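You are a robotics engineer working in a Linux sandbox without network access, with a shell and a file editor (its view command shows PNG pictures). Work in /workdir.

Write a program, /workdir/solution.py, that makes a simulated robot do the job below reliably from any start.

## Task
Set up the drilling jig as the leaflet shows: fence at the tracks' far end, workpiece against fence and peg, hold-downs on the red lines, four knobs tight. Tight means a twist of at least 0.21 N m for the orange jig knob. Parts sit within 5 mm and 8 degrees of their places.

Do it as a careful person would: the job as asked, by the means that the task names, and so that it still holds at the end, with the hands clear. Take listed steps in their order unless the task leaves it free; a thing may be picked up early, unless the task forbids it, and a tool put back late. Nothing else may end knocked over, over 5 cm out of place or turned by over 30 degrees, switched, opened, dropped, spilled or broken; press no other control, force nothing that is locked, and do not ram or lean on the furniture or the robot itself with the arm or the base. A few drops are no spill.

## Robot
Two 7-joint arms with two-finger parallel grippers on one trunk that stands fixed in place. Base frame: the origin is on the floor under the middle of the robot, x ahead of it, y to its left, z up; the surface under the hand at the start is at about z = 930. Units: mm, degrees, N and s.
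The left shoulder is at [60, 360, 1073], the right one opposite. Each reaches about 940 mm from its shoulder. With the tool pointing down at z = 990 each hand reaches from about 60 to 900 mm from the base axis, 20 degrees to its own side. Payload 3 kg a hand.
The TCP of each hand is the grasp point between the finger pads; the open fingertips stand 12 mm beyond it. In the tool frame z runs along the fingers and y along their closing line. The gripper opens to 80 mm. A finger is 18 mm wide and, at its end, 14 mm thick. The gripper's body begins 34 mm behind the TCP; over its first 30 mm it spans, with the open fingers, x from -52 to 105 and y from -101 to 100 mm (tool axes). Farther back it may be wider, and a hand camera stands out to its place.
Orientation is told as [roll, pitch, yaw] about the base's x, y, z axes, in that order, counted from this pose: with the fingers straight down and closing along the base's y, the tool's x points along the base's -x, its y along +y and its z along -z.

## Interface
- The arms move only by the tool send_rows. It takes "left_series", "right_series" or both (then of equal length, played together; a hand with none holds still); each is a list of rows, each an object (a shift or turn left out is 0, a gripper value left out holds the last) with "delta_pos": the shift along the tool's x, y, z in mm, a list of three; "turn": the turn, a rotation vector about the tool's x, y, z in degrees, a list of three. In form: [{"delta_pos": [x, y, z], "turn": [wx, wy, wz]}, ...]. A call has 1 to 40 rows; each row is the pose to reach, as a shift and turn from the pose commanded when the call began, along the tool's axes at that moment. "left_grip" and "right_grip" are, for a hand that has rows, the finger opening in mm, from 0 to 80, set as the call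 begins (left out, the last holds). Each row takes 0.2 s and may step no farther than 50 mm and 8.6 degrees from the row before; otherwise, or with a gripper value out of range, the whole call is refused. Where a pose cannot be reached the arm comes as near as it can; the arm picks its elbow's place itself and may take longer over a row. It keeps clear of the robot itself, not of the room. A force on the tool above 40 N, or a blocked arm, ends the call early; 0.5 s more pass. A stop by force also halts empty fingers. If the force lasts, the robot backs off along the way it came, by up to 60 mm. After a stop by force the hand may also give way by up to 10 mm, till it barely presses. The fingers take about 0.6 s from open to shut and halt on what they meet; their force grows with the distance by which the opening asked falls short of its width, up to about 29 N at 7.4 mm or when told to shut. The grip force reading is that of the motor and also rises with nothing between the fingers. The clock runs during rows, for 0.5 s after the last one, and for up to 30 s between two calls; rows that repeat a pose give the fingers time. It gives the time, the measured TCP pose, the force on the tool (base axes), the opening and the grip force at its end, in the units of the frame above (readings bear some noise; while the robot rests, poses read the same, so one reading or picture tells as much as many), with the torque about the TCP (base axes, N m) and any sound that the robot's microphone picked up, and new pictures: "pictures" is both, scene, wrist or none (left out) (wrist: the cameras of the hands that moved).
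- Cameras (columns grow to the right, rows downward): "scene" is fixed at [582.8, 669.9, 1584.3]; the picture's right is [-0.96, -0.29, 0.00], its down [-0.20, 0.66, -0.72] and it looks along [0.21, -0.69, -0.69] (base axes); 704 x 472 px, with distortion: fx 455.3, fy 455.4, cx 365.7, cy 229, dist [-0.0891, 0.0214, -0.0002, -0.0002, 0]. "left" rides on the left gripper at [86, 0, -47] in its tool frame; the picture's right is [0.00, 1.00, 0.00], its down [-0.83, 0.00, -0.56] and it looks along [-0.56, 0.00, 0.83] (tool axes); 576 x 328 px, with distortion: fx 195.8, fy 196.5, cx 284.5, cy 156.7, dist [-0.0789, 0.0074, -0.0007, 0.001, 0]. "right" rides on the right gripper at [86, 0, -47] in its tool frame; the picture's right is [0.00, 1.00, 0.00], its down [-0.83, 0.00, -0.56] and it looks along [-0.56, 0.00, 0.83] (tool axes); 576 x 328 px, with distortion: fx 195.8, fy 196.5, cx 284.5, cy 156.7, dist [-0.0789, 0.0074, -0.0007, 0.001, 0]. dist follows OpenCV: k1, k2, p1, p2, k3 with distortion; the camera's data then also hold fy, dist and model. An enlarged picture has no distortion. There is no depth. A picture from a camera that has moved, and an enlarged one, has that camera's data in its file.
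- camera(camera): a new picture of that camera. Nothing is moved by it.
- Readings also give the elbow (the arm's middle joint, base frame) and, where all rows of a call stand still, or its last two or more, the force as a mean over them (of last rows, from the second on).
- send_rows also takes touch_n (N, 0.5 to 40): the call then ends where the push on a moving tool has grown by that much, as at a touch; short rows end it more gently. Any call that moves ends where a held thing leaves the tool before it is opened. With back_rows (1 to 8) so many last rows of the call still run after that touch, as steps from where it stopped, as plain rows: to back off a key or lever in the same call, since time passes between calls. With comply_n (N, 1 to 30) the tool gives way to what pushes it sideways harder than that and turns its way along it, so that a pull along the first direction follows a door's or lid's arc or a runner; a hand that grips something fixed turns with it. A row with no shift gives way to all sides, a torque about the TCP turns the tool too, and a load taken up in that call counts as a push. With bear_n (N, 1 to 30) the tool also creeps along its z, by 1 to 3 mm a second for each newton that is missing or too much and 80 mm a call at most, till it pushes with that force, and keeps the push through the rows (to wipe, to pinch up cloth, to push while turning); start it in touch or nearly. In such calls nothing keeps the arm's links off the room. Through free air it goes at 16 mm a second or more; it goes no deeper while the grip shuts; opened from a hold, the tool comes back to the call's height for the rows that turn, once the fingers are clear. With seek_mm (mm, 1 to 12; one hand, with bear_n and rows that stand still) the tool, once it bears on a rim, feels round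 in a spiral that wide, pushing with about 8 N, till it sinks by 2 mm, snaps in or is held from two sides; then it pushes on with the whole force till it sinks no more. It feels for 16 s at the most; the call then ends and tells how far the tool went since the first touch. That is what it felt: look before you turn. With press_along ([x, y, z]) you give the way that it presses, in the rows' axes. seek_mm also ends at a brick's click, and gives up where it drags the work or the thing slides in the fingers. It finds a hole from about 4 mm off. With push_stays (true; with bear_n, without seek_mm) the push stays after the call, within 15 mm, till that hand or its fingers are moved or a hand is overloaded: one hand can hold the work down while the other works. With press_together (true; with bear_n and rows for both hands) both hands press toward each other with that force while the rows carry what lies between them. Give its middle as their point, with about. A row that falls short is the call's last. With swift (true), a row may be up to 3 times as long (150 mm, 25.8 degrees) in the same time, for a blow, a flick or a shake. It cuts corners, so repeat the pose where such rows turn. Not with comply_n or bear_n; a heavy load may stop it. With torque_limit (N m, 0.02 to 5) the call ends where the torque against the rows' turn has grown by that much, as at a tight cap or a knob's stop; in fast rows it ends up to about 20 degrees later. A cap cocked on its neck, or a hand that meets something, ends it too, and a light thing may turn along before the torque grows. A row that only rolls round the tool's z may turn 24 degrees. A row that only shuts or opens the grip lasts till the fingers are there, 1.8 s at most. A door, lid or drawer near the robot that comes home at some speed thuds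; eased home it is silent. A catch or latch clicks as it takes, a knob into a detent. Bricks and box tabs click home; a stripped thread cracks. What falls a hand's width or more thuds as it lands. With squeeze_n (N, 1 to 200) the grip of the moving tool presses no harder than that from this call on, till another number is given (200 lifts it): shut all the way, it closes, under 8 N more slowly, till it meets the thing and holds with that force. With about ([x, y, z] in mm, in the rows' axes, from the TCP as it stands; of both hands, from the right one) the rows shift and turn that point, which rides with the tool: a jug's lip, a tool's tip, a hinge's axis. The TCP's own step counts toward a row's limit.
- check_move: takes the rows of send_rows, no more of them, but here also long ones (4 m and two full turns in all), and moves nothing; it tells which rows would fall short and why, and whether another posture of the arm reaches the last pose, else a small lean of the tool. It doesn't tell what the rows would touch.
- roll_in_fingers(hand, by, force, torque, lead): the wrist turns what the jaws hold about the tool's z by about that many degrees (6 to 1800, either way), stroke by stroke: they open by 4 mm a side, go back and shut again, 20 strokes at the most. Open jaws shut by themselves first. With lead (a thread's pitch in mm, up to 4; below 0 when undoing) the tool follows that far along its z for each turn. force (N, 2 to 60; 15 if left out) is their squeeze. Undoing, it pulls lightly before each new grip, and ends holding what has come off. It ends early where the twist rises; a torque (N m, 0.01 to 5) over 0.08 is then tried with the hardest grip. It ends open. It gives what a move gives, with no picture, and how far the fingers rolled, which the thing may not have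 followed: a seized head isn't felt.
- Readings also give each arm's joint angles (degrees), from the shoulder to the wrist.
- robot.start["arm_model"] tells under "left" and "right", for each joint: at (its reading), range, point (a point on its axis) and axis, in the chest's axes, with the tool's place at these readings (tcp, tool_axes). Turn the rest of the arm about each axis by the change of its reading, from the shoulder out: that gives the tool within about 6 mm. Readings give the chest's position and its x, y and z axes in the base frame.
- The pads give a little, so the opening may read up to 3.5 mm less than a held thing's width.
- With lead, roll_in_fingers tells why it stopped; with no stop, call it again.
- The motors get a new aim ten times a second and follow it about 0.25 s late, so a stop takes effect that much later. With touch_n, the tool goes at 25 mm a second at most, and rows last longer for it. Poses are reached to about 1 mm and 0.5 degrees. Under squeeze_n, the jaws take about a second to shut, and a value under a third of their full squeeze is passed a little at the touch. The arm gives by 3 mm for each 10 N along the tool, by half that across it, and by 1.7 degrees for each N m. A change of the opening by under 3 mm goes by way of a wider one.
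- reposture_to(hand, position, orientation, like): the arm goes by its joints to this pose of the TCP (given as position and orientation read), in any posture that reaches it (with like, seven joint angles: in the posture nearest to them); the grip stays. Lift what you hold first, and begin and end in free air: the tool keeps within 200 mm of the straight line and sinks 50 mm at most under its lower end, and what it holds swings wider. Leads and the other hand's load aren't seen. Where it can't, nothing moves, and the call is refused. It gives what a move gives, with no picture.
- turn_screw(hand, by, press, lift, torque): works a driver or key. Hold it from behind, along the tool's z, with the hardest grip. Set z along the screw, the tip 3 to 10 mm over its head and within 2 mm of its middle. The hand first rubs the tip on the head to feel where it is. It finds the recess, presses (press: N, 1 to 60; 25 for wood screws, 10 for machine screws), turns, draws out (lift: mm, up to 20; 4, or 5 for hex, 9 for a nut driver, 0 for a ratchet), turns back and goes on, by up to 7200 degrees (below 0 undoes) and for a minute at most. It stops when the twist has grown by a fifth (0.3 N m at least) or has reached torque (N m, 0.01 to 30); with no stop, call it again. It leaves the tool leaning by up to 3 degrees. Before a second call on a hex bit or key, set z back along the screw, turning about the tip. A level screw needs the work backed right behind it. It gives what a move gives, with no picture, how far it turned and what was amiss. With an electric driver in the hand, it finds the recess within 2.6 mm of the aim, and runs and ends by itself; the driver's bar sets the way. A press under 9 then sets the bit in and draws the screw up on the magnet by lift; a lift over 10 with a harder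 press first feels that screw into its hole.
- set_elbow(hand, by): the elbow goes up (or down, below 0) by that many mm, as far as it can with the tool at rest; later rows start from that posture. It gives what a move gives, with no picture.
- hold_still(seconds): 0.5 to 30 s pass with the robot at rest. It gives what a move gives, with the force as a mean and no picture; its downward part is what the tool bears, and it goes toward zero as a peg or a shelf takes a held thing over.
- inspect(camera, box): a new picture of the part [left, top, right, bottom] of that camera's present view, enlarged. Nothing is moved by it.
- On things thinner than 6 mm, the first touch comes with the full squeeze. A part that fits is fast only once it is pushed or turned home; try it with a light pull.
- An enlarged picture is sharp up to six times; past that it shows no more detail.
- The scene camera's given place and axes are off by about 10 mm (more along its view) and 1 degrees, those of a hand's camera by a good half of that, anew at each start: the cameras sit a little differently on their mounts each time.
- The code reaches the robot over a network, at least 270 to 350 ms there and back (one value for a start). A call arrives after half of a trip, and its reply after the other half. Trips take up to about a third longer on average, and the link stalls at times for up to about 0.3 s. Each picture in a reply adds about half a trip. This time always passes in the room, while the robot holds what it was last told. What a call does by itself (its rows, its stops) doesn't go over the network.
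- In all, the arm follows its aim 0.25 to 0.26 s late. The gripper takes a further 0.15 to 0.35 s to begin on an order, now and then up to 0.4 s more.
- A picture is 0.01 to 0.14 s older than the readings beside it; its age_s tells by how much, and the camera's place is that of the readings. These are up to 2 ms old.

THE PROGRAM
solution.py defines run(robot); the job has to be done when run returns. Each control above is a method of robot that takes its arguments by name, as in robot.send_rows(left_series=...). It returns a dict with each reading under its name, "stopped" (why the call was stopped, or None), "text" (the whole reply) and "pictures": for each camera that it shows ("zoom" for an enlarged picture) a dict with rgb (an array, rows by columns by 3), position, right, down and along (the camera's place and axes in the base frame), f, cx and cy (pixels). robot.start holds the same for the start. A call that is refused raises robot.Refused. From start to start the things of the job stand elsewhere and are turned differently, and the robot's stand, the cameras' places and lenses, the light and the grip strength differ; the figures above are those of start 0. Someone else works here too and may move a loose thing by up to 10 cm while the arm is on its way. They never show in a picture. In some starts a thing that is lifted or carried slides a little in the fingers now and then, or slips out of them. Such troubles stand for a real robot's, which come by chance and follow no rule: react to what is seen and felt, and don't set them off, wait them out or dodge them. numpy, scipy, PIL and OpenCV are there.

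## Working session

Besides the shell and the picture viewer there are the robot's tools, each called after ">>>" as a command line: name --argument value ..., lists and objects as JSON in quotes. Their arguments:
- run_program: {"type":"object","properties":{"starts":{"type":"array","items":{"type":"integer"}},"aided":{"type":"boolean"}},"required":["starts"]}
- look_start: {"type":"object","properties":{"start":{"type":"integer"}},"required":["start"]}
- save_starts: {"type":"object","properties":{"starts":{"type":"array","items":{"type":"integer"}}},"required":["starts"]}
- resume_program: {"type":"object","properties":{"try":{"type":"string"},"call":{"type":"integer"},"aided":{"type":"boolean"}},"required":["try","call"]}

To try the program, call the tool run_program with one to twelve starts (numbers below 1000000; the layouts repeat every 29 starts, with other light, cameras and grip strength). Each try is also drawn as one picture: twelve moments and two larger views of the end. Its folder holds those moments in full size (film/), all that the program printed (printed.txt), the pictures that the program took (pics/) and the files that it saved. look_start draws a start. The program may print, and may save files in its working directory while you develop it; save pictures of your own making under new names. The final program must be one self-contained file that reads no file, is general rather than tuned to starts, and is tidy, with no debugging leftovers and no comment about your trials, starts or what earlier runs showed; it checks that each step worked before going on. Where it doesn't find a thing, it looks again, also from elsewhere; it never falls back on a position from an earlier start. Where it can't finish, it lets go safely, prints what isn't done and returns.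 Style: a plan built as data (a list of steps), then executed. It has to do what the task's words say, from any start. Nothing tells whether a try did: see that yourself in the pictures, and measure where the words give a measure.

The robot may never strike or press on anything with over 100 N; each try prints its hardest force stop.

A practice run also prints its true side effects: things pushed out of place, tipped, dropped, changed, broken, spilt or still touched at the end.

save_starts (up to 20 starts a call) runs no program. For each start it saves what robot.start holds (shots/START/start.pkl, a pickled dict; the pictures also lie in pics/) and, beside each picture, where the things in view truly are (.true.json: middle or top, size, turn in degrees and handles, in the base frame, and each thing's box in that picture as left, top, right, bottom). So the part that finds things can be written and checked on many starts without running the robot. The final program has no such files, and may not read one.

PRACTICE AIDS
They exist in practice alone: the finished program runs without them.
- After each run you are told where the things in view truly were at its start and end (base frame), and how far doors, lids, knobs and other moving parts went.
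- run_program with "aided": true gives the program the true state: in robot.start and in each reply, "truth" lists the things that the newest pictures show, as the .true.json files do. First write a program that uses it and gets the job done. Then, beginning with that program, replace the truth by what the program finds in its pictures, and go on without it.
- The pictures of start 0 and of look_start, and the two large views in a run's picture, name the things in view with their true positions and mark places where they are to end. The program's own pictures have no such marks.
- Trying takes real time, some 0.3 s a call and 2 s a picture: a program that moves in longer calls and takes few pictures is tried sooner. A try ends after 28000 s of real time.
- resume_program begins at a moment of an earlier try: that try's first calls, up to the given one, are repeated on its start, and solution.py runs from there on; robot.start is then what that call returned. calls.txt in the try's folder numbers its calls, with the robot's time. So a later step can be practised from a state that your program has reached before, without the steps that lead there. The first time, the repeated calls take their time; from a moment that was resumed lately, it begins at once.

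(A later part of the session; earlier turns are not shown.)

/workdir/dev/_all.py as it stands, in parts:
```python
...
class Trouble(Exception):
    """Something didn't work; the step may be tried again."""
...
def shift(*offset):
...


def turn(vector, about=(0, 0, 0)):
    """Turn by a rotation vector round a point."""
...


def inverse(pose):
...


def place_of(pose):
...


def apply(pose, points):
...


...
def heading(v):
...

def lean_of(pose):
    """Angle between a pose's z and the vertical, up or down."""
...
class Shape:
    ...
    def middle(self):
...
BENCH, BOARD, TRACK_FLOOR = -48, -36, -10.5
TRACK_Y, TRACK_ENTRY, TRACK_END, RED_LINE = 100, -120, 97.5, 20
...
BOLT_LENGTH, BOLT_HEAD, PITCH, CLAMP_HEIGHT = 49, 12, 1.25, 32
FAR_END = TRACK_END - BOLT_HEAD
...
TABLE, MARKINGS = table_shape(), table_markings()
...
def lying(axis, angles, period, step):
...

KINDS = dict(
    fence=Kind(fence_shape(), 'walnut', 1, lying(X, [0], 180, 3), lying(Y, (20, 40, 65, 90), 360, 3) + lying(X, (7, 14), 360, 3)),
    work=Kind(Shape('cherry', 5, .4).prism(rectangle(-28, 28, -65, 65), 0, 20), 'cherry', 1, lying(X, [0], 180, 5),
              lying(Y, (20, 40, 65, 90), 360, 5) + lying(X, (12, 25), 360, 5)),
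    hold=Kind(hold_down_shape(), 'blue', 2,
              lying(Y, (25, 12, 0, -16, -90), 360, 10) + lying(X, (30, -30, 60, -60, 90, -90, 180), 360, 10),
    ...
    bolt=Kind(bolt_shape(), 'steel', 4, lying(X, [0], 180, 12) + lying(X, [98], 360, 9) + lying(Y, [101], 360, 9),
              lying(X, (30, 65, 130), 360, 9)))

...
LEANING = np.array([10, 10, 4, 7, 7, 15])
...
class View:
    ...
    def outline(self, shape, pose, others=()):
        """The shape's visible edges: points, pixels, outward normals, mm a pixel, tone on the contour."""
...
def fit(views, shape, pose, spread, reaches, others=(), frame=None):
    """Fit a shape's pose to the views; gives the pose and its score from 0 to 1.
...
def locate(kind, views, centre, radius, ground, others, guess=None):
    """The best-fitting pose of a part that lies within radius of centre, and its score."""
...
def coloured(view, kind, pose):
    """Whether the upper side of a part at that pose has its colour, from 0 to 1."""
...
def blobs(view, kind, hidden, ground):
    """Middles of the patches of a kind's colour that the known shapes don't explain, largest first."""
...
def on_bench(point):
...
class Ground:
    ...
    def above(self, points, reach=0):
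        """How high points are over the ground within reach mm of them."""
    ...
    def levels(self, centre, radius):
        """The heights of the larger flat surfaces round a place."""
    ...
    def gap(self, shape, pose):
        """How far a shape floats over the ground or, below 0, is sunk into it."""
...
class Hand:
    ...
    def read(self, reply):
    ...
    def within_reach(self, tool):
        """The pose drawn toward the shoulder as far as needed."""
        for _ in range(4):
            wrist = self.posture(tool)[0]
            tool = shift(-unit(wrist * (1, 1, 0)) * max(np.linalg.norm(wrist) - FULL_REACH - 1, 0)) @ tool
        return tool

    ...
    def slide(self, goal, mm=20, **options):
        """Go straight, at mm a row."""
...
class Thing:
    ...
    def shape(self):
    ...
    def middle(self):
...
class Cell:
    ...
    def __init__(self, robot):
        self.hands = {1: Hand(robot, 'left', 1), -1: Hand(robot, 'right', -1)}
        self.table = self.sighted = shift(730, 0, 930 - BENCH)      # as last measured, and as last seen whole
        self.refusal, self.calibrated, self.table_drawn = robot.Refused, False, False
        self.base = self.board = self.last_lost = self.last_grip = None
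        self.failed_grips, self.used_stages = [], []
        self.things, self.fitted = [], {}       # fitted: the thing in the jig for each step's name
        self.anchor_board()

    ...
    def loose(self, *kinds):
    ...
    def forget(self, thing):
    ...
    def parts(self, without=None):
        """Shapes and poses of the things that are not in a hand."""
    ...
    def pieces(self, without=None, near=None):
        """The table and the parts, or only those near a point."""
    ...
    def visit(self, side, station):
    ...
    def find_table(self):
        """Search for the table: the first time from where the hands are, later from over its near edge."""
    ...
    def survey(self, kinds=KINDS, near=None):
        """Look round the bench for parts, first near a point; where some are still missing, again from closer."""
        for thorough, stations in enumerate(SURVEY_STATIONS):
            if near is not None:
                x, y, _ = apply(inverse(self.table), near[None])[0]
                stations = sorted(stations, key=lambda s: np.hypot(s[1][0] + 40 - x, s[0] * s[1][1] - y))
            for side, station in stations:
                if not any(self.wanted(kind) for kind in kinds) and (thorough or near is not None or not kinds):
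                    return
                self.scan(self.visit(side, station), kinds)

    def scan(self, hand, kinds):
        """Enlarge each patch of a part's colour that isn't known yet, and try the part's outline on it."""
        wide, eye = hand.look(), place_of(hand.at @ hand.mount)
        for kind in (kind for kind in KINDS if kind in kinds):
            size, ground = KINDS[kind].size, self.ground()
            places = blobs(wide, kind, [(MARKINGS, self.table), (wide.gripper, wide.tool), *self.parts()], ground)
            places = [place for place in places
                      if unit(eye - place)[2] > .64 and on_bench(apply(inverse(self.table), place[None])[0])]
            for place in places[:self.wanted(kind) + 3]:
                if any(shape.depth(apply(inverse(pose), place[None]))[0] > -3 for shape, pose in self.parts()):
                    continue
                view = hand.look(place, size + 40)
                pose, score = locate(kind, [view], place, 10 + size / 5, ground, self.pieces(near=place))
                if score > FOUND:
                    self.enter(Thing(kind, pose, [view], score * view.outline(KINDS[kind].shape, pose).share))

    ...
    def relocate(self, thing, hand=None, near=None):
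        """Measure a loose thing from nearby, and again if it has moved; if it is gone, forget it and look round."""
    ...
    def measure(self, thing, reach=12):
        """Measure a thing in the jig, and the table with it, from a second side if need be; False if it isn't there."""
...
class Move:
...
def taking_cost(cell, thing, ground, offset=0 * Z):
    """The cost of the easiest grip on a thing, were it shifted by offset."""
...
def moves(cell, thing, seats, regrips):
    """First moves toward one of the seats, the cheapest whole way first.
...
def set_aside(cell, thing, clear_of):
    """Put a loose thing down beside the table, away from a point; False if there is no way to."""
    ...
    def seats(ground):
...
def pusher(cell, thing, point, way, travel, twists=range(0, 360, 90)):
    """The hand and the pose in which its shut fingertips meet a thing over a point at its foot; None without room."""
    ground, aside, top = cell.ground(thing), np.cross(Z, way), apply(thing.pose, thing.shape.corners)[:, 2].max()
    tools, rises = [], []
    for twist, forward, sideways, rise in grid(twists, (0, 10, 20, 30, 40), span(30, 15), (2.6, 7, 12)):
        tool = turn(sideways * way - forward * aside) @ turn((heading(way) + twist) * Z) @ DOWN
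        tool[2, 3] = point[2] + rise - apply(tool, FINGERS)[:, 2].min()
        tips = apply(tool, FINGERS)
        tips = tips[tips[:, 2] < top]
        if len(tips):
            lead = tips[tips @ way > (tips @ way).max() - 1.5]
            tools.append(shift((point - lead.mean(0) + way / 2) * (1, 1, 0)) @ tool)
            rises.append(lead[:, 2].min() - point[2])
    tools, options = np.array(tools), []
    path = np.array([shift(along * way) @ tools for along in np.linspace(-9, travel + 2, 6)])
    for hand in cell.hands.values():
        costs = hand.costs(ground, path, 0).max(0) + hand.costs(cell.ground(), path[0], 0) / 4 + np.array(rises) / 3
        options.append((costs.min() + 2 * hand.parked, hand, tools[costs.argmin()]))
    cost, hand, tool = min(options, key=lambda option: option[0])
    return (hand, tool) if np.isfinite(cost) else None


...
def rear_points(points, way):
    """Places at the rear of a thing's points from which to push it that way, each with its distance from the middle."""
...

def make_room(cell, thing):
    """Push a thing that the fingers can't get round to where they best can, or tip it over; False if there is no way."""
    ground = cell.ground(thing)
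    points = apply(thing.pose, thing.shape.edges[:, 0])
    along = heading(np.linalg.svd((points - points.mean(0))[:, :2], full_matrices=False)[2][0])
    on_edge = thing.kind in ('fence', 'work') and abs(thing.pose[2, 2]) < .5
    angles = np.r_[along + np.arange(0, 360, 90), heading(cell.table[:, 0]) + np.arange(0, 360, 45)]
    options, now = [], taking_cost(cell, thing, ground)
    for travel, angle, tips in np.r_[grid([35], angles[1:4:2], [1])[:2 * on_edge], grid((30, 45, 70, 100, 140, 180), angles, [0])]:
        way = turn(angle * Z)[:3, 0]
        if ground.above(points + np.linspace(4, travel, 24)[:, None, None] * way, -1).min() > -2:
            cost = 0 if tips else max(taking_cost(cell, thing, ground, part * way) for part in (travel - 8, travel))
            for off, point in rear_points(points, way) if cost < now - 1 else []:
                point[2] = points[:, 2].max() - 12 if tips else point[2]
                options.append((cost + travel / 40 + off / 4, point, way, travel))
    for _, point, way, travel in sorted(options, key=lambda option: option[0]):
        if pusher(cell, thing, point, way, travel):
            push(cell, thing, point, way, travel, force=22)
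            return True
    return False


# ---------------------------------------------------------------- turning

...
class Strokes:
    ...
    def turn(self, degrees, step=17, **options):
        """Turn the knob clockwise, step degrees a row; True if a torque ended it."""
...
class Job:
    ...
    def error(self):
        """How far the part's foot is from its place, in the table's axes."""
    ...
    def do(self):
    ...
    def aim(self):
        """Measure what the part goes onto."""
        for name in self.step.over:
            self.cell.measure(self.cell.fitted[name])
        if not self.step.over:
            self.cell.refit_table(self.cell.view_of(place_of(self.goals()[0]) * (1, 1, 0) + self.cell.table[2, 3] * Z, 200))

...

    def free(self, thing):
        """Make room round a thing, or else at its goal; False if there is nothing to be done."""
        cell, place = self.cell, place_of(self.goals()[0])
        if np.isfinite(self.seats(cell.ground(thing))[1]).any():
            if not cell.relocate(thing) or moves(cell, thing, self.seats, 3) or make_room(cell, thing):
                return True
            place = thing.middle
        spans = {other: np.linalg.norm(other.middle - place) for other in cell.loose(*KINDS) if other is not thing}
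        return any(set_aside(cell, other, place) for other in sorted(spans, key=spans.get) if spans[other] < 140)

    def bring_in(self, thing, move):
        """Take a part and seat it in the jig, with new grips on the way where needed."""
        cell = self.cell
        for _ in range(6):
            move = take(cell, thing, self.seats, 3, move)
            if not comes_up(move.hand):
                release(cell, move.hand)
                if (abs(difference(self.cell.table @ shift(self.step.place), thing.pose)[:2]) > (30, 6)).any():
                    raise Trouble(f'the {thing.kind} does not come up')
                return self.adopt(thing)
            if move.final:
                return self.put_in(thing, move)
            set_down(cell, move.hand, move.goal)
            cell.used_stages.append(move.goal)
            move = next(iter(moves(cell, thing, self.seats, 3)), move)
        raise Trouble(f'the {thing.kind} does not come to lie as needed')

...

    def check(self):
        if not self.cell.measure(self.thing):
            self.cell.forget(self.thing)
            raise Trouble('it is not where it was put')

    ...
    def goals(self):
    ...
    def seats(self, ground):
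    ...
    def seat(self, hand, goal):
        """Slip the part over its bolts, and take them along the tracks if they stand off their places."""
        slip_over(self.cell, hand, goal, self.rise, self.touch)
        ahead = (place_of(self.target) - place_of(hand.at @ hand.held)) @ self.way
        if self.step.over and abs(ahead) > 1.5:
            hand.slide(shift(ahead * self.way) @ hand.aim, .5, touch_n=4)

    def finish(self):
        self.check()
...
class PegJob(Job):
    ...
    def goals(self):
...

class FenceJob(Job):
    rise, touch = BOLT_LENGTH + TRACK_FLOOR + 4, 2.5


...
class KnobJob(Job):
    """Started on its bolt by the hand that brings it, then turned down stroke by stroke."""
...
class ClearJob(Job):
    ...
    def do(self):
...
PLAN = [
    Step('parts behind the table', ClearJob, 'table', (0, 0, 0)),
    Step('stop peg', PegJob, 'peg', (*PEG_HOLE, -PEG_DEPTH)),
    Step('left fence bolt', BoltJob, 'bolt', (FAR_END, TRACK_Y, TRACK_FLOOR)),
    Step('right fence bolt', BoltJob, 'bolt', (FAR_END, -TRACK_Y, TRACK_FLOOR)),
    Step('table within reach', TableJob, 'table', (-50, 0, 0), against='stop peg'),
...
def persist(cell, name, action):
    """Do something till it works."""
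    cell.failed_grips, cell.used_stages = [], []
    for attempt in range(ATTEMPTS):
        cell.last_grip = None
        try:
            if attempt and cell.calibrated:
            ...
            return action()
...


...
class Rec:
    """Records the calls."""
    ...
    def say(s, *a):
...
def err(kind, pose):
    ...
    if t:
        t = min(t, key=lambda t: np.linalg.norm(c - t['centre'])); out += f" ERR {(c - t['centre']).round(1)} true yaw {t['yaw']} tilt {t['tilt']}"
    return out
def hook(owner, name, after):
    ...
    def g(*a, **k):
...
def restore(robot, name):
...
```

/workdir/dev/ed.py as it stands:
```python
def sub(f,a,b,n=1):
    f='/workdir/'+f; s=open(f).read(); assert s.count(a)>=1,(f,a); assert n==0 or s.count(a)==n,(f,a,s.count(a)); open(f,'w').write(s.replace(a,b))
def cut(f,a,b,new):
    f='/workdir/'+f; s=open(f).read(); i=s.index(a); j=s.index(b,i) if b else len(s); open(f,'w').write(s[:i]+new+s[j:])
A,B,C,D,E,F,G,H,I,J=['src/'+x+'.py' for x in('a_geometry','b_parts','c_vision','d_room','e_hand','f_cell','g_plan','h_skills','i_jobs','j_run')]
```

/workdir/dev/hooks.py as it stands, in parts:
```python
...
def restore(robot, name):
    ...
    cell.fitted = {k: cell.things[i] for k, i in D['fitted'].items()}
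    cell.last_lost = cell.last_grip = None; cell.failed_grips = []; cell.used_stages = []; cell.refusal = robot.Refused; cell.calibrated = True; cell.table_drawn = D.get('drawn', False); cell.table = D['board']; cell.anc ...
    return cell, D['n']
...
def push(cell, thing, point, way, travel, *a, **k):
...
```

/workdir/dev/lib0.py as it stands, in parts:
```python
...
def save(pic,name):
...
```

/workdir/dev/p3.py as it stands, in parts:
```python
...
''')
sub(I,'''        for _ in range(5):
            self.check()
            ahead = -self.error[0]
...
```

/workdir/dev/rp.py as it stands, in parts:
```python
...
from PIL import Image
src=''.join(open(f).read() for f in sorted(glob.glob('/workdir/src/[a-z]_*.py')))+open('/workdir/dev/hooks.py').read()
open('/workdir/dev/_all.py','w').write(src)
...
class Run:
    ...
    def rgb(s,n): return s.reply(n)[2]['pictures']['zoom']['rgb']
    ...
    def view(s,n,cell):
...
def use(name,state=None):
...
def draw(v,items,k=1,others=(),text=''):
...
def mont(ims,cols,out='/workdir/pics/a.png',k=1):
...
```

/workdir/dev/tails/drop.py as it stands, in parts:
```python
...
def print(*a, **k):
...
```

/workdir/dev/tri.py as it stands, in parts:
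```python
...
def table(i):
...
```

```bash
cd /workdir; cat src/c_vision.py | sed -n '150,311p'
```

```text
        return np.zeros((0, 3)), np.zeros((0, 3)), np.zeros(0), np.zeros(0), np.zeros(2)
    planes, miss, worth = view.match(outline, reach)
    blur = np.hypot(.12, .4 * outline.scale)
    weight = outline.weight * worth / (1 + (miss / np.maximum(reach / 2.5, blur)) ** 2) ** 2
    weight *= 25 / max(outline.weight.sum(), 25) / np.hypot(blur, reach / 6) ** 2
    agree = outline.weight * worth * np.exp(-.5 * (miss / (2.2 * blur)) ** 2)
    return outline.points, planes, miss, weight, np.array([agree.sum(), outline.weight.sum()])


def slopes(points, planes, frame):
    """How the misses grow as the points shift and turn in a frame's axes."""
    turned = np.radians(np.cross(points - place_of(frame), planes))
    return np.c_[planes @ frame[:3, :3], turned @ frame[:3, :3]]


def moved(frame, step):
    return frame @ shift(step[:3]) @ turn(step[3:])


def best(fits):
    """The (pose, score) with the highest score."""
    return max(fits, key=lambda result: result[1], default=(None, 0))


def fit(views, shape, pose, spread, reaches, others=(), frame=None):
    """Fit a shape's pose to the views; gives the pose and its score from 0 to 1.

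    spread holds how far it is likely to be off, along and about the axes of frame.
    """
    frame = shift(apply(pose, shape.corners).mean(0)) if frame is None else frame
    held, total, stiffness = inverse(frame) @ pose, np.zeros(6), np.diag(1 / np.square(spread))
    for reach in reaches:
        normal, pull, score = stiffness.copy(), stiffness @ total, np.array([0, 1e-9])
        for view in views:
            points, planes, miss, weight, agree = pulls(view, shape, frame @ held, reach, others)
            rows = slopes(points, planes, frame)
            normal += rows.T @ (rows * weight[:, None])
            pull += rows.T @ (miss * weight)
            score += agree
        step = -np.linalg.solve(normal, pull)
        frame, total = moved(frame, step), total + step
    return frame @ held, score[0] / score[1]


def search(view, shape, poses, offsets, step, others=()):
    """Try each pose at each offset; gives (score, pose) for each pose's best offset, best first."""
    scale = view.project(place_of(poses[0])[None])[1][0]
    reduce = max(1, round(step / scale * .8) / 2)
    ridges, results = view.ridges(reduce), []
    for pose in poses:
        outline = view.outline(shape, pose, others)
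        if len(outline.points) < 12:
            continue
        some = slice(None, None, len(outline.points) // 70 + 1)
        pixels = view.project(outline.points[some, None] + offsets)[0]
        normals, weight = outline.normals[some, None], outline.weight[some]
        layer = np.round(heading(normals) / 22.5).astype(int) % 8
        u, v = np.moveaxis(np.clip((pixels + .5) / reduce, 0, np.array(ridges.shape[:0:-1]) - 1).astype(int), 2, 0)
        apart = normals * max(step, 2) / scale
        tone = view.tone_step(outline.tones[some], pixels - apart, pixels + apart)
        scores = weight @ (ridges[layer, v, u] * (.3 + .7 * tone) * view.shows(pixels)) / (weight.sum() + 3)
        results.append((scores.max(), shift(offsets[scores.argmax()]) @ pose))
    return sorted(results, key=lambda result: -result[0])


def calibrate_roughly(views, table):
    """Shift the table and one camera's mount so that the places where its views show the table agree."""
    rows, misses = [], []
    for view in views:
        _, pose = search(view, TABLE, [table], grid(span(27, 3), span(27, 3), span(18, 6)), 3)[0]
        pose, _ = fit([view], TABLE, pose, (10, 10, 10, 1, 1, 2), (6, 4, 3, 2, 1.2))
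        rows.append(np.c_[X, Y, -view.camera[:3, :3]])
        misses.append(place_of(pose) - place_of(table))
    step = np.linalg.lstsq(np.concatenate(rows), np.concatenate(misses), rcond=None)[0]
    views[0].hand.mount = views[0].hand.mount @ shift(step[2:])
    return shift(*step[:2], 0) @ table


def calibrate(views, table):
    """Fit the level table's pose and the mount of the camera that saw it; gives the pose and the views' scores."""
    hand, total = views[0].hand, np.zeros(12)
    stiffness = np.diag(1 / np.square([50, 50, .02, .02, .02, 5, 10, 10, 15, .7, .7, .7]))
    for reach in (5, 4, 3, 2, 1.2, 1, 1):
        normal, pull, scores = stiffness.copy(), stiffness @ total, []
        for view in views:
            points, planes, miss, weight, agree = pulls(view, TABLE, table, reach, ())
            rows = np.c_[slopes(points, planes, table), -slopes(points, planes, view.camera)]
            normal += rows.T @ (rows * 4 * weight[:, None])
            pull += rows.T @ (miss * 4 * weight)
            scores.append(agree[0] / max(agree[1], 1))
        step = -np.linalg.solve(normal, pull)
        table, hand.mount, total = moved(table, step[:6]), moved(hand.mount, step[6:]), total + step
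    return table, scores


def locate(kind, views, centre, radius, ground, others, guess=None):
    """The best-fitting pose of a part that lies within radius of centre, and its score."""
    shape, step = KINDS[kind].shape, max(2.0, radius / 7)
    levels = ground.levels(centre, radius + 15)
    sight = centre - place_of(views[0].camera)

    def rest_on(pose, level):
        """The pose moved along the line of sight till it rests on the level."""
        return shift(sight / sight[2] * (level - apply(pose, shape.corners)[:, 2].min())) @ pose

    def best_of(rests, tries, apart):
        poses = [shift(centre) @ turn(Z * yaw) @ rest @ shift(-shape.middle) for rest, yaws in rests for yaw in yaws]
        poses, starts = [rest_on(pose, np.mean(levels)) for pose in poses], []
        for _, pose in search(views[0], shape, poses, grid(span(radius, step), span(radius, step), [0]), step, others):
            if len(starts) < tries and all(distance(pose, other)[1] > apart for other in starts):
                starts.append(pose)
        return best(lay(kind, views, rest_on(pose, level), step, ground, others) for pose in starts for level in levels)

    pose, score = best_of(KINDS[kind].rests, 5, 22)
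    if guess is not None and score < SURE:
        pose, score = best([(pose, score), lay(kind, views, guess, step, ground, others)])
    if kind == 'bolt' and score > FOUND / 3 and pose[2, 2] > .9:    # its shank fits at any yaw of the head
        spun = [lay(kind, views, pose @ turn(yaw * Z), step, ground, others) for yaw in range(15, 180, 15)]
        pose, score = best([(pose, score), *spun])
    if FOUND / 3 < score < SURE and len(views) == 1:
        leaning, odds = best_of(KINDS[kind].leanings, 12, 15)
        if odds > max(score, FOUND) + .07:
            return leaning, odds
    return pose, score


def coloured(view, kind, pose):
    """Whether the upper side of a part at that pose has its colour, from 0 to 1."""
    shape = KINDS[kind].shape
    inside = apply(pose, np.concatenate([.6 * block + .4 * block.mean(0) for block in shape.blocks]))
    upper = inside[inside[:, 2] >= (inside[:, 2].min() + inside[:, 2].max()) / 2]
    return min(sample(view.tone(KINDS[kind].tone), view.project(upper)[0]).mean() / .1, 1)


def lay(kind, views, pose, slack, ground, others):
    """Fit a lying part; it is let lean only if that fits clearly better, and it must rest on something."""
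    shape, reaches = KINDS[kind].shape, np.geomspace(2 * slack, .7, 6)
    flat = fit(views, shape, pose, RESTING, reaches, others)
    free = fit(views, shape, flat[0], LEANING, np.r_[reaches, .7], others)
    shown = min(views[0].outline(shape, flat[0], others).share / .7, 1) * coloured(views[0], kind, flat[0])
    return best((pose, score * shown - doubt - .15 * (abs(ground.gap(shape, pose)) > 3.5))
                for (pose, score), doubt in ((flat, 0), (free, KINDS[kind].doubt)))


def blobs(view, kind, hidden, ground):
    """Middles of the patches of a kind's colour that the known shapes don't explain, largest first."""
    shape, eye = KINDS[kind].shape, place_of(view.camera)
    mask = (view.tone(KINDS[kind].tone) > .5).astype(np.uint8)
    for other, pose in hidden:
        for block in other.blocks:
            pixels = np.clip(view.project(apply(pose, block))[0], -5000, 5000)
            hull = cv2.convexHull(pixels.round().astype(np.int32))
            cv2.fillConvexPoly(mask, hull, 0)
            cv2.polylines(mask, [hull], True, 0, 4)
    mask = cv2.morphologyEx(mask, cv2.MORPH_OPEN, np.ones((2, 2), np.uint8))
    mask = cv2.morphologyEx(mask, cv2.MORPH_CLOSE, np.ones((5, 5), np.uint8))
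    places, side = [], np.prod(np.sort(np.ptp(shape.corners, axis=0))[:2])
    for left, top, width, height, area in sorted(cv2.connectedComponentsWithStats(mask)[2][1:], key=lambda s: -s[4]):
        place = ground.hit(eye, view.rays(np.array([[left + width / 2, top + height / 2]]) - .5)[0], 10)
        if place is not None and .15 < area * view.project(place[None])[1][0] ** 2 / side < 25:
            places.append(place)
    return places
```

```bash
cd /workdir; f(){ grep -aE "$4" runs/031_start$1/log.txt | awk -F'[][ ]' -v a=$2 -v b=$3 '$2>=a && $2<=b' | sed -E 's/ [0-9]+s\]/]/; s/ M \[[^]]*\]//; s/ q \[[^]]*\]//; s/  +/ /g; s/ true yaw / ty /; s/ \((left|right) hand\)//' | grep -av "locate [a-z]* \[.*\] 0\.[0-2]" | cut -c1-165 | head -$5; echo; }; f 13 1341 1347 . 9; f 15 2079 2290 "TROUBLE|locate|measure" 16; f 20 1500 1612 "TROUBLE|PICK|measure|load |released|lower|touch_n': 3.5|confirm" 36
```

```text
[1342] l 22 {'left_grip': 0.0} [547.1, 41.1, 969.6] [-0.1, -0.2, -45.2] F [0.6, -0.3, -0.1] g 0.3 
[1343] l 5 {'touch_n': 4} [546.7, 41.6, 957.0] [-0.1, -0.2, -45.2] F [0.8, 0.1, 0.2] g 0.3 
[1344] l 19 {'touch_n': 22} [495.0, 94.0, 959.3] [0.1, 0.2, -44.7] F [0.5, -1.0, -0.4] g 0.3 
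[1345] l 8 {'touch_n': 20} [491.7, 95.8, 957.9] [0.1, 0.2, -44.7] F [0.5, -0.3, 0.2] g 0.3 
[1346] l 2 [493.7, 93.5, 962.4] [0.1, 0.2, -44.7] F [-0.2, 0.5, 0.9] g 0.3 
[1346] ROOM True bolt [-229. 65. -40.] [-0.98 0. -0.19]

[2097] locate bolt [2097] 0.35 [576.2 109.1 937.1] yaw 46.9 tilt 98.0 ERR [ -5.8 -24.9 -28.9] ty 81.0 tilt 56
[2103] locate bolt [2103] 0.42 [ 726.7 -163.1 970.3] yaw 85.9 tilt 101.0 ERR [ -67.3 -103.1 -21.7] ty -89.0 tilt 0
[2183] relocate False bolt 0.42 [ 726.7 -163.1 970.3] yaw 85.9 tilt 101.0 ERR [ -67.3 -103.1 -21.7] ty -89.0 tilt 0
[2183] TROUBLE the bolt is no longer where it lay
[2218] locate bolt [2218] 0.33 [579.8 119.9 950.3] yaw 135.0 tilt 101.0 ERR [ -2.2 -14.1 -15.7] ty 81.0 tilt 56
[2267] locate bolt [2267] 0.42 [658.4 201.6 985.1] yaw 86.5 tilt 98.0 ERR [76.4 67.6 19.1] ty 81.0 tilt 56
[2286] relocate False bolt 0.21 [658.4 201.6 985.1] yaw 86.5 tilt 98.0 ERR [76.4 67.6 19.1] ty 81.0 tilt 56
[2286] TROUBLE the bolt is no longer where it lay

[1500] load hold slid [-0. 0. 0. 0. 0. -0.] [ 720.1 -150.5 1018.3] yaw 89.8 tilt 0.4 ERR [ 0.1 -0.5 -0.7] ty -90.0 tilt 1
[1502] lower left 18.5
[1503] TROUBLE the hold does not go down into its place
[1507] lower left -1.9
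[1508] released
[1513] measure True bolt 1512 0.77 [ 710.7 -160.9 991.5] yaw -30.1 tilt 0.0 ERR [-0.3 0.1 -0.5] ty -90.0 tilt 0 rel [ 0.54 -100.13 -10.59]
[1519] PICK hold left cost 32.1 lean 1>0 final False tcp [21. 0. 25.8]
[1522] confirm hold [ 613.2 -101.6 1018.3] yaw -58.3 tilt 91.1 ERR [ 1.2 -0.6 -0.7] ty 167.0 tilt 90
[1529] load before hold [ 637. -61.1 1035.7] yaw 147.8 tilt 89.9 ERR [-0. -1.1 -0.3] ty -95.0 tilt 89
[1530] load hold slid [-0. 0. 0. -0. 0. 0.] [ 637. -61.1 1035.7] yaw 147.8 tilt 89.9 ERR [-0. -1.1 -0.3] ty -95.0 tilt 89
[1532] lower left -0.3
[1533] released
[1539] PICK hold right cost 28.1 lean 50>40 final True tcp [22.5 0. 31.16]
[1542] confirm hold [ 637.7 -60.3 1019. ] yaw -139.1 tilt 90.0 ERR [-0.3 -0.3 0. ] ty 142.0 tilt 90
[1548] load before hold [ 710. -151.9 1023.6] yaw 90.2 tilt 0.2 ERR [ 0. 0.1 -0.4] ty -90.0 tilt 0
[1549] load hold slid [-0. 0. 0. -0. 0. 0.] [ 710. -151.9 1023.6] yaw 90.2 tilt 0.2 ERR [ 0. 0.1 -0.4] ty -90.0 tilt 0
[1552] lower left -0.2
[1554] released
[1559] measure True hold 1558 0.69 [ 729.8 -152.8 994. ] yaw 89.8 tilt 0.0 ERR [-0.2 0.2 0. ] ty -90.0 tilt 0 rel [ 19.77 -101.29 0. ]
[1567] measure False bolt [] 0.01 [ 710.8 -160.6 991.5] yaw -30.1 tilt 0.0 ERR [-18.2 0.4 -0.5] ty -90.0 tilt 1 rel [ 0.54 -100.13 -10.59]
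[1571] PICK knob right cost 0.5 lean 0>0 final True tcp [-0. -0. 18.5]
[1574] confirm knob [ 591.3 -317.4 953.3] yaw 37.4 tilt 0.0 ERR [ 0.3 -0.4 0.3] ty -83.0 tilt 0
[1580] load before knob [ 710.4 -160.7 1040.1] yaw 74.9 tilt 0.5 ERR [0.4 0.3 0.1] ty -45.0 tilt 0
[1581] load knob slid [ 0. 0. -0. -0. 0. -0.] [ 710.4 -160.7 1040.1] yaw 74.9 tilt 0.5 ERR [0.4 0.3 0.1] ty -45.0 tilt 0
[1584] lower left -1.7
[1586] r 5 {'touch_n': 3.5} [713.2, -161.7, 1038.4] [0.0, 0.2, 15.0] F [-0.4, 0.3, -1.0] g 29.1 
[1588] load before knob [ 711.3 -161.1 1039.9] yaw 75.0 tilt 0.2 ERR [ 0.3 -0.1 -0.1] ty -45.0 tilt 0
[1589] load knob slid [ 0. 0. -0. 0. 0. -0.] [ 711.3 -161.1 1039.9] yaw 75.0 tilt 0.2 ERR [ 0.3 -0.1 -0.1] ty -45.0 tilt 0
[1594] lower left -3.8
[1596] r 4 {'touch_n': 3.5} [709.9, -157.7, 1036.7] [-0.2, 0.2, 15.6] F [-0.2, 0.1, -0.9] g 29.3 
[1598] load before knob [ 711.5 -159.9 1039.3] yaw 74.8 tilt 0.1 ERR [ 0.5 -0.9 1.3] ty -45.0 tilt 2
[1599] load knob slid [ 0. 0. -0. 0. -0. 0.] [ 711.5 -159.9 1039.3] yaw 74.8 tilt 0.1 ERR [ 0.5 -0.9 1.3] ty -45.0 tilt 2
[1602] lower left -2.8
[1604] r 5 {'touch_n': 3.5} [711.4, -163.2, 1037.7] [0.2, 0.0, 15.2] F [0.4, -0.3, 0.3] g 29.3 
[1606] load before knob [ 710.4 -160.3 1038.3] yaw 75.0 tilt 0.1 ERR [ 0.4 -0.3 1.3] ty -45.0 tilt 2
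[1607] load knob slid [ 0. 0. 0. -0. 0. 0.] [ 710.4 -160.3 1038.3] yaw 75.0 tilt 0.1 ERR [ 0.4 -0.3 1.3] ty -45.0 tilt 2
```

```bash
cd /workdir; python3 - <<'EOF'
from PIL import Image
import glob
ims=[Image.open(f'runs/031_start{s}/film.png').crop((180,660,540,980)).resize((630,560),Image.LANCZOS) for s in (27,20)]
M=Image.new('RGB',(1260,560))
for i,im in enumerate(ims): M.paste(im,(630*i,0))
M.save('pics/a.png')
EOF
```

```text
(no output)
```

View /workdir/pics/a.png

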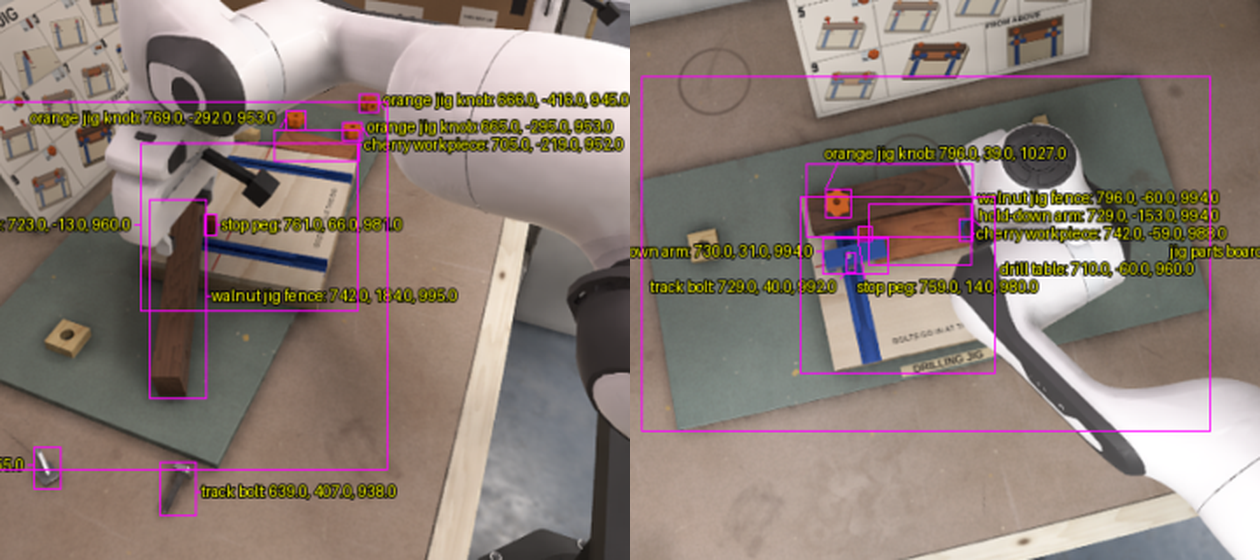

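```bash
cd /workdir/dev; grep -aE "DROP|measure|released|TROUBLE" ../runs/031_start15/log.txt | awk -F'[][ ]' '$2>=1245 && $2<=1300' | cut -c1-170; python3 - <<'EOF'
from rp import *
r=Run('031_start15'); ims=[]
for n in (1255,1276,2097,2218):
    while n-r.n0 not in r.files: n-=1
    im=r.rgb(n).copy(); cv2.putText(im,str(n),(4,16),0,.6,(255,0,255),2); ims.append(im)
mont(ims,2)
EOF
```

```text
[1248 2352s] DROP bolt any [-148.  130.   38.]
[1250 2355s] TROUBLE the bolt slipped out of the fingers
[1251 2357s] released
[1256 2361s] measure True bolt 1255 0.46 [572.5 139.6 991.4] yaw -0.0 tilt 0.0 ERR [-1.5  5.6 24.4] true yaw 90.0 tilt 0 rel [-138.37   99.38  -10.46]
[1273 2398s] measure False bolt [] 0.00 [729.4 138.9 991.4] yaw -0.1 tilt 0.0 ERR [-65.6  -1.1  -0.6] true yaw 88.0 tilt 0 rel [ 19.04  99.38 -10.46]
[1277 2402s] measure True bolt 1276 0.62 [616.4 134.1 991.4] yaw -11.6 tilt 0.0 ERR [32.4  0.1 24.4] true yaw 80.0 tilt 51 rel [-94.06  94.45 -10.5 ]
[1292 2438s] measure False bolt [] 0.00 [729.2 134.  991.4] yaw -11.6 tilt 0.0 ERR [-65.8  -6.   -0.6] true yaw 88.0 tilt 0 rel [ 18.61  94.45 -10.5 ]
[1296 2442s] measure True bolt 1295 0.50 [616.6 133.7 991.4] yaw -19.2 tilt 0.0 ERR [33.6 -0.3 24.4] true yaw 79.0 tilt 54 rel [-93.73  94.07 -10.5 ]
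```

View /workdir/pics/a.png

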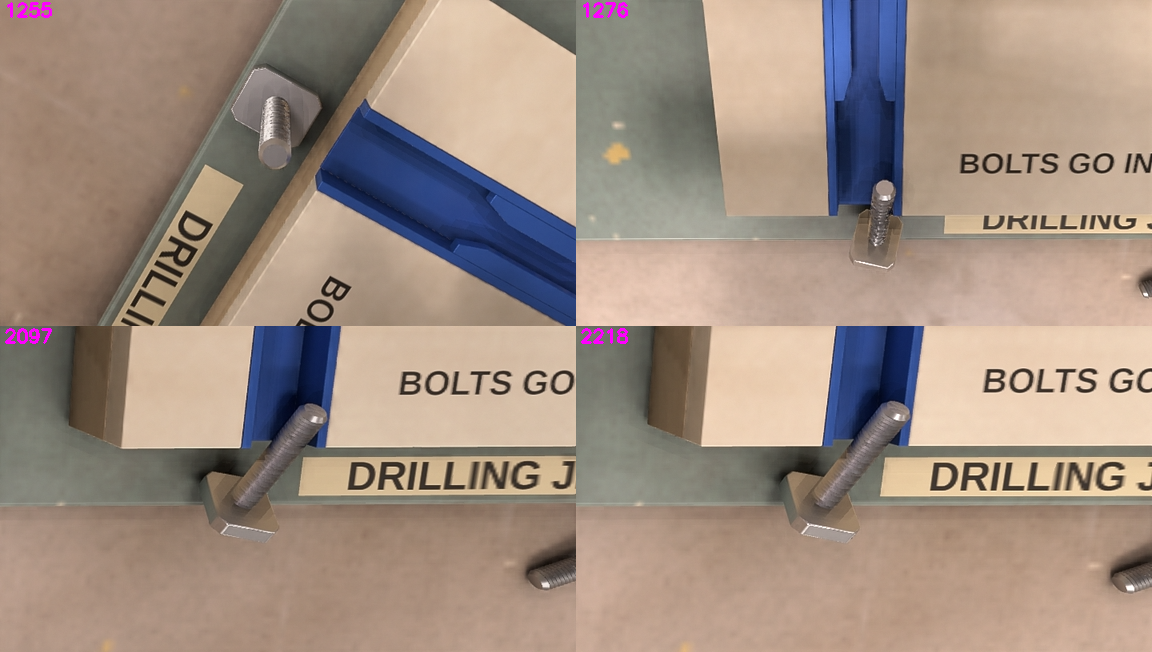

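```bash
cd /workdir/dev; python3 - <<'EOF'
from ed import *
# pusher: the fingers must reach below the top of what lies in their way
sub(H,"""    ground, aside, top = cell.ground(thing), np.cross(Z, way), apply(thing.pose, thing.shape.corners)[:, 2].max()
    tools, rises = [], []
""","""    ground, aside, points = cell.ground(thing), np.cross(Z, way), apply(thing.pose, thing.shape.edges[:, 0])
    top = points[abs((points - point) @ aside) < 10, 2].max(initial=point[2] + 6) - 2
    tools, rises = [], []
""")
cut(H,"def make_room(cell, thing):","# ---------------------------------------------------------------- turning",'''def free_pushes(cell, ground, points, on_edge):
    """Ways and distances by which a thing can slide, and whether it is to be tipped over that way."""
    along = heading(np.linalg.svd((points - points.mean(0))[:, :2], full_matrices=False)[2][0])
    angles = np.r_[along + np.arange(0, 360, 90), heading(cell.table[:, 0]) + np.arange(0, 360, 45)]
    pushes = [(along + side, 35, True) for side in (90, -90) if on_edge]
    for angle, travel, tips in pushes + list(itertools.product(angles, (30, 45, 70, 100, 140, 180), [False])):
        way = turn(angle * Z)[:3, 0]
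        if (ground.above(points + np.linspace(4, travel, 24)[:, None, None] * way, -1).min() > -2
                and on_bench(apply(inverse(cell.table), points + travel * way).mean(0))):
            yield way, travel, tips


def make_room(cell, thing, anyhow=False):
    """Push a thing that the fingers can't get round to where they best can, or tip it over; False if there is no way.

    With anyhow, a push that only brings it into the open, or nearer, will do.
    """
    ground, points = cell.ground(thing), apply(thing.pose, thing.shape.edges[:, 0])
    on_edge = thing.kind in ('fence', 'work') and abs(thing.pose[2, 2]) < .5
    options, now = [], np.inf if anyhow else taking_cost(cell, thing, ground)
    for way, travel, tips in free_pushes(cell, ground, points, on_edge):
        if anyhow:
            cost = max(-ground.above(points + travel * way, 25).min(), 0) / 4 + travel * way[0] / 20
        else:
            cost = 0 if tips else max(taking_cost(cell, thing, ground, part * way) for part in (travel - 8, travel))
        for off, point in rear_points(points, way) if cost < now - 1 else []:
            point[2] = points[:, 2].max() - 12 if tips else point[2]
            repeats = sum(np.linalg.norm(point - used) < 12 for used in cell.used_pushes)
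            options.append((cost + travel / 40 + off / 4 + 10 * repeats, point, way, travel))
    for _, point, way, travel in sorted(options, key=lambda option: option[0]):
        if pusher(cell, thing, point, way, travel):
            cell.used_pushes.append(point)
            push(cell, thing, point, way, travel, force=22)
            cell.relocate(thing)
            return True
    return False


''')
sub(F,"self.failed_grips, self.used_stages = [], []","self.failed_grips, self.used_stages, self.used_pushes = [], [], []")
sub(J,"cell.failed_grips, cell.used_stages = [], []","cell.failed_grips, cell.used_stages, cell.used_pushes = [], [], []")
sub('dev/hooks.py',"cell.used_stages = [];","cell.used_stages = []; cell.used_pushes = [];")
cut(I,"    def free(self, thing):","    def bring_in(self",'''    def free(self, thing):
        """Make room round a thing, or else at its goal; False if there is nothing to be done."""
        cell = self.cell
        if not np.isfinite(self.seats(cell.ground(thing))[1]).any():
            return self.clear(place_of(self.goals()[0]), thing)
        if not cell.relocate(thing) or moves(cell, thing, self.seats, 3):
            return True
        return make_room(cell, thing) or self.clear(thing.middle, thing) or make_room(cell, thing, anyhow=True)

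    def clear(self, place, spared):
        """Set aside the nearest loose thing that can be taken away from a place; False if there is none."""
        spans = {other: np.linalg.norm(other.middle - place) for other in self.cell.loose(*KINDS) if other is not spared}
        return any(set_aside(self.cell, other, place) for other in sorted(spans, key=spans.get) if spans[other] < 140)

''')
sub(I,"""        for _ in range(4):
            for thing in sorted(self.cell.loose(self.step.kind), key=rank):""","""        for _ in range(5):
            for thing in sorted(self.cell.loose(self.step.kind), key=rank):""")
# bolts drawn along by a part
sub(I,"""        for name in self.step.over:
            self.cell.measure(self.cell.fitted[name])
""","""        for bolt in (self.cell.fitted[name] for name in self.step.over):
            if not self.cell.measure(bolt):
                self.cell.measure(bolt, 33)
""")
sub(I,"""            hand.slide(shift(ahead * self.way) @ hand.aim, .5, touch_n=4)

    def finish""","""            before = place_of(hand.at)
            hand.slide(shift(ahead * self.way) @ hand.aim, .5, touch_n=4)
            for bolt in (self.cell.fitted[name] for name in self.step.over):
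                bolt.pose = shift((place_of(hand.at) - before) @ self.way * self.way) @ bolt.pose

    def finish""")
cut(I,'''    def check(self):
        """Measure the bolt; if it''',"class FenceJob",'''    def is_in_track(self, reach):
        """Whether the bolt is seen near its pose, and there stands within the track."""
        if not self.cell.measure(self.thing, reach):
            return False
        return self.error[0] + self.step.place[0] > TRACK_ENTRY + BOLT_HEAD / 2 and abs(self.error[1]) < 4

    def check(self):
        """Measure the bolt; if it isn't where it should be, look along the whole track."""
        if self.is_in_track(12):
            return
        for x in range(-90, int(self.step.place[0]) + 30, 60):
            self.thing.pose = self.cell.table @ shift(x, *self.step.place[1:])
            if self.is_in_track(33):
                return
        self.cell.forget(self.thing)
        raise Trouble('it is not in the track')

    def finish(self):
        for allowed in (1.5, 1.5, 2.2, 2.6, 3):
            self.check()
            ahead = -self.error[0]
            if abs(ahead) < allowed:
                return
            way = np.sign(ahead) * self.way
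            point = place_of(self.thing.pose) - 3.9 * way - TRACK_FLOOR * Z
            push(self.cell, self.thing, point, way, abs(ahead), self.step.place[0] == FAR_END, (0, 180))
        if ahead > 60:
            self.cell.forget(self.thing)
        raise Trouble('the bolt does not slide to its place')


''')
sub(B,"lying(X, (30, 65, 130), 360, 9)))","lying(X, (30, 65, 130), 360, 9) + lying(Y, (30, 60), 360, 9)))")
# parts on top of other parts
sub(F,"                self.scan(self.visit(side, station), kinds)\n","                self.scan(self.visit(side, station), kinds, thorough)\n")
sub(F,'''    def scan(self, hand, kinds):
        """Enlarge each patch of a part's colour that isn't known yet, and try the part's outline on it."""
''','''    def scan(self, hand, kinds, thorough=False):
        """Enlarge each patch of a part's colour that isn't known yet, and try the part's outline on it.

        A thorough look takes in what may lie on the fence or the workpiece.
        """
''')
sub(F,"""            places = blobs(wide, kind, [(MARKINGS, self.table), (wide.gripper, wide.tool), *self.parts()], ground)
""","""            known = [(thing.shape, thing.pose) for thing in self.things
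                     if not thorough or thing.kind not in BLOCKS or kind in BLOCKS]
            places = blobs(wide, kind, [(MARKINGS, self.table), (wide.gripper, wide.tool), *known], ground)
""")
sub(H,"thing.kind in ('fence', 'work') and","thing.kind in BLOCKS and")
sub(B,"KINDS = dict(\n","BLOCKS = ('fence', 'work')\nKINDS = dict(\n")
EOF
cat > t44.py <<'EOF'
import rp
from rp import *
R,cell=use('031_start15','state10')
cell.things=[t for t in cell.things if not(t.kind=='bolt' and t not in cell.fitted.values())]
ims=[]
for n,c in ((2097,(576,109,945)),(2218,(579,120,950)),(2097,(580,125,960)),(1255,(574,134,960))):
    R.n=n; v=R.view(n,cell); c=np.array(c,float); g=cell.ground()
    p,s=locate('bolt',[v],c,10+KINDS['bolt'].size/5,g,cell.pieces(near=c)); ims.append(draw(v,[(KINDS['bolt'].shape,p)],text=f'{s:.2f}'))
mont(ims,2)
EOF
export OMP_NUM_THREADS=1 OPENBLAS_NUM_THREADS=1; python3 t44.py; grep -n "^FOUND\|SURE =" ../src/*.py
```

```text
[2097] locate bolt [2097] 0.27 [579.2 117.4 949.1] yaw 35.3 tilt 98.0 ERR [ -2.8 -16.6 -16.9] true yaw 81.0 tilt 56
[2218] locate bolt [2218] 0.30 [578.5 117.2 950.3] yaw 128.6 tilt 101.0 ERR [ -3.5 -16.8 -15.7] true yaw 81.0 tilt 56
[2097] locate bolt [2097] 0.19 [574.2 107.4 937.1] yaw 37.6 tilt 98.0 ERR [ -7.8 -26.6 -28.9] true yaw 81.0 tilt 56
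[1255] locate bolt [1255] 0.68 [574.1 133.6 965.9] yaw 179.3 tilt 0.0 ERR [ 0.1 -0.4 -1.1] true yaw 90.0 tilt 0
../src/c_vision.py:11:FOUND, SURE = .42, .6                                                       # scores of a fit that is believed, or trusted
```

```bash
cd /workdir/dev; cat > t45.py <<'EOF'
import rp
from rp import *
R,cell=use('031_start15','state10')
cell.things=[t for t in cell.things if not(t.kind=='bolt' and t not in cell.fitted.values())]
ims=[]; sh=KINDS['bolt'].shape
L=rp.lay; got=[]
def lay2(*a):
    r=L(*a); got.append(r); return r
rp.lay=lay2
for n,c in ((2097,(580,125,960)),(2218,(579,120,950))):
    R.n=n; v=R.view(n,cell); c=np.array(c,float); g=cell.ground(); got.clear(); R.quiet=True
    locate('bolt',[v],c,10+KINDS['bolt'].size/5,g,cell.pieces(near=c)); got.sort(key=lambda r:-r[1])
    print(g.levels(c,36),[(round(s,2),round(lean_of(p))) for p,s in got[:6]])
    p0=shift(582,134,966)@turn(-9*Z)@turn(56*Y)@shift(-sh.middle)
    p,s=fit([v],sh,p0,LEANING,(6,4,3,2,1.2,.8,.7),cell.pieces(near=c)); print('truth',s,err('bolt',p),g.gap(sh,p),v.outline(sh,p,cell.pieces(near=c)).share,coloured(v,'bolt',p), L('bolt',[v],p,3,g,cell.pieces(near=c))[1])
EOF
python3 t45.py
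```

```text
[929.9 941.8 941.9] [(np.float64(0.45), 57), (np.float64(0.44), 57), (np.float64(0.36), 30), (np.float64(0.35), 30), (np.float64(0.32), 60), (np.float64(0.31), 50)]
truth 0.8263416003206696 [581.5 134.8 967.2] yaw -23.0 tilt 55.8 ERR [-0.5  0.8  1.2] true yaw 81.0 tilt 56 -6.613091617324244 0.9464285714285714 1 0.6758457923135742
[929.9 941.8 941.9] [(np.float64(0.45), 56), (np.float64(0.45), 57), (np.float64(0.43), 50), (np.float64(0.43), 40), (np.float64(0.43), 40), (np.float64(0.42), 50)]
truth 0.8130039003159614 [581.5 134.6 967. ] yaw -22.5 tilt 55.8 ERR [-0.5  0.6  1. ] true yaw 81.0 tilt 56 -6.775271038076539 0.9464285714285714 1 0.6621946027916397
```

```bash
cd /workdir/dev; export OMP_NUM_THREADS=1 OPENBLAS_NUM_THREADS=1; (timeout 1500 python3 t41.py drops.pkl work,hold,peg,bolt,fence,knob 602 631 666 371 374 387 1 9 48 243 129 131 137 145 157 163 170 483 487 499 505 508 511 512 528 529 534 536 539 543 550 567 582 593 599 > /tmp/c1.txt 2>&1 &)
cat > tails/again.py <<'EOF'
CASES = {}
KnobJob.finish = lambda s: s.check()
hook(None, 'make_room', lambda r, c, t, **k: R.say('ROOM', r, k, t.kind, apply(inverse(c.table), t.middle[None])[0].round(), t.pose[2, :3]))
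def run(robot):
    global R
    R = Rec(robot); done = []
    name, state, last = CASES[min(CASES, key=lambda clock: abs(clock - robot.start['clock']))]
    try:
        cell, _ = restore(R, f'/workdir/runs/{name}/state{state}.pkl')
        for h in cell.hands.values(): h.read(robot.start); h.aim = h.at
        if state == 6:
            cell.forget(cell.loose('fence')[0]); cell.find_table(); cell.survey()
        for k in range(state, last):
            R.say('=== STEP', k, PLAN[k].name)
            persist(cell, PLAN[k].name, PLAN[k].job(cell, PLAN[k]).do); done.append((k + 1, R.n))
    except Exception:
        R.say(traceback.format_exc())
    R.say('DONE', done)
    raise SystemError(f'test build {done[-1:]}')
EOF
cd ..; grep -aE "^\[(1002|1024) " runs/031_start13/log.txt | head -1 | cut -c1-40;  grep -aE "^\[(900|901|902|903|904) " runs/031_start27/log.txt | cut -c1-120; sed -n '895,903p' runs/031_start27/calls.txt; sed -n '995,1004p' runs/031_start13/calls.txt; grep -ac REFUSED runs/031_start13/log.txt runs/031_start27/log.txt; wc -l runs/031_start13/calls.txt runs/031_start27/calls.txt
```

```text
[1002 1822s] refit 1002 [710.3  39.8 960
[900 1804s] locate fence [900] 0.64 [ 773.5   83.7 1012. ] yaw -133.5 tilt 56.1 ERR [-3.5 -2.3 -6. ] true yaw -46.0 tilt
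[902 1813s]   l 9 {'left_grip': 80.0} [558.2, 258.2, 1128.4] [-0.3, 24.9, -172.6] F [0.0, 0.6, 0.0] M [-0.02, -0.01, -0.
895 1797.2 s send_rows
896 1798.4 s send_rows
897 1798.9 s check_move
898 1804.1 s send_rows
899 1804.5 s inspect
900 1805.0 s inspect
901 1810.6 s check_move
902 1813.3 s send_rows
903 1813.6 s inspect
995 1815.5 s send_rows
996 1816.5 s send_rows
997 1818.0 s send_rows
998 1818.7 s check_move
999 1819.9 s send_rows
1000 1822.5 s send_rows
1001 1822.9 s inspect
1002 1823.4 s inspect
1003 1824.9 s check_move
1004 1826.8 s send_rows
runs/031_start13/log.txt:0
runs/031_start27/log.txt:0
 2246 runs/031_start13/calls.txt
 1950 runs/031_start27/calls.txt
 4196 total
```

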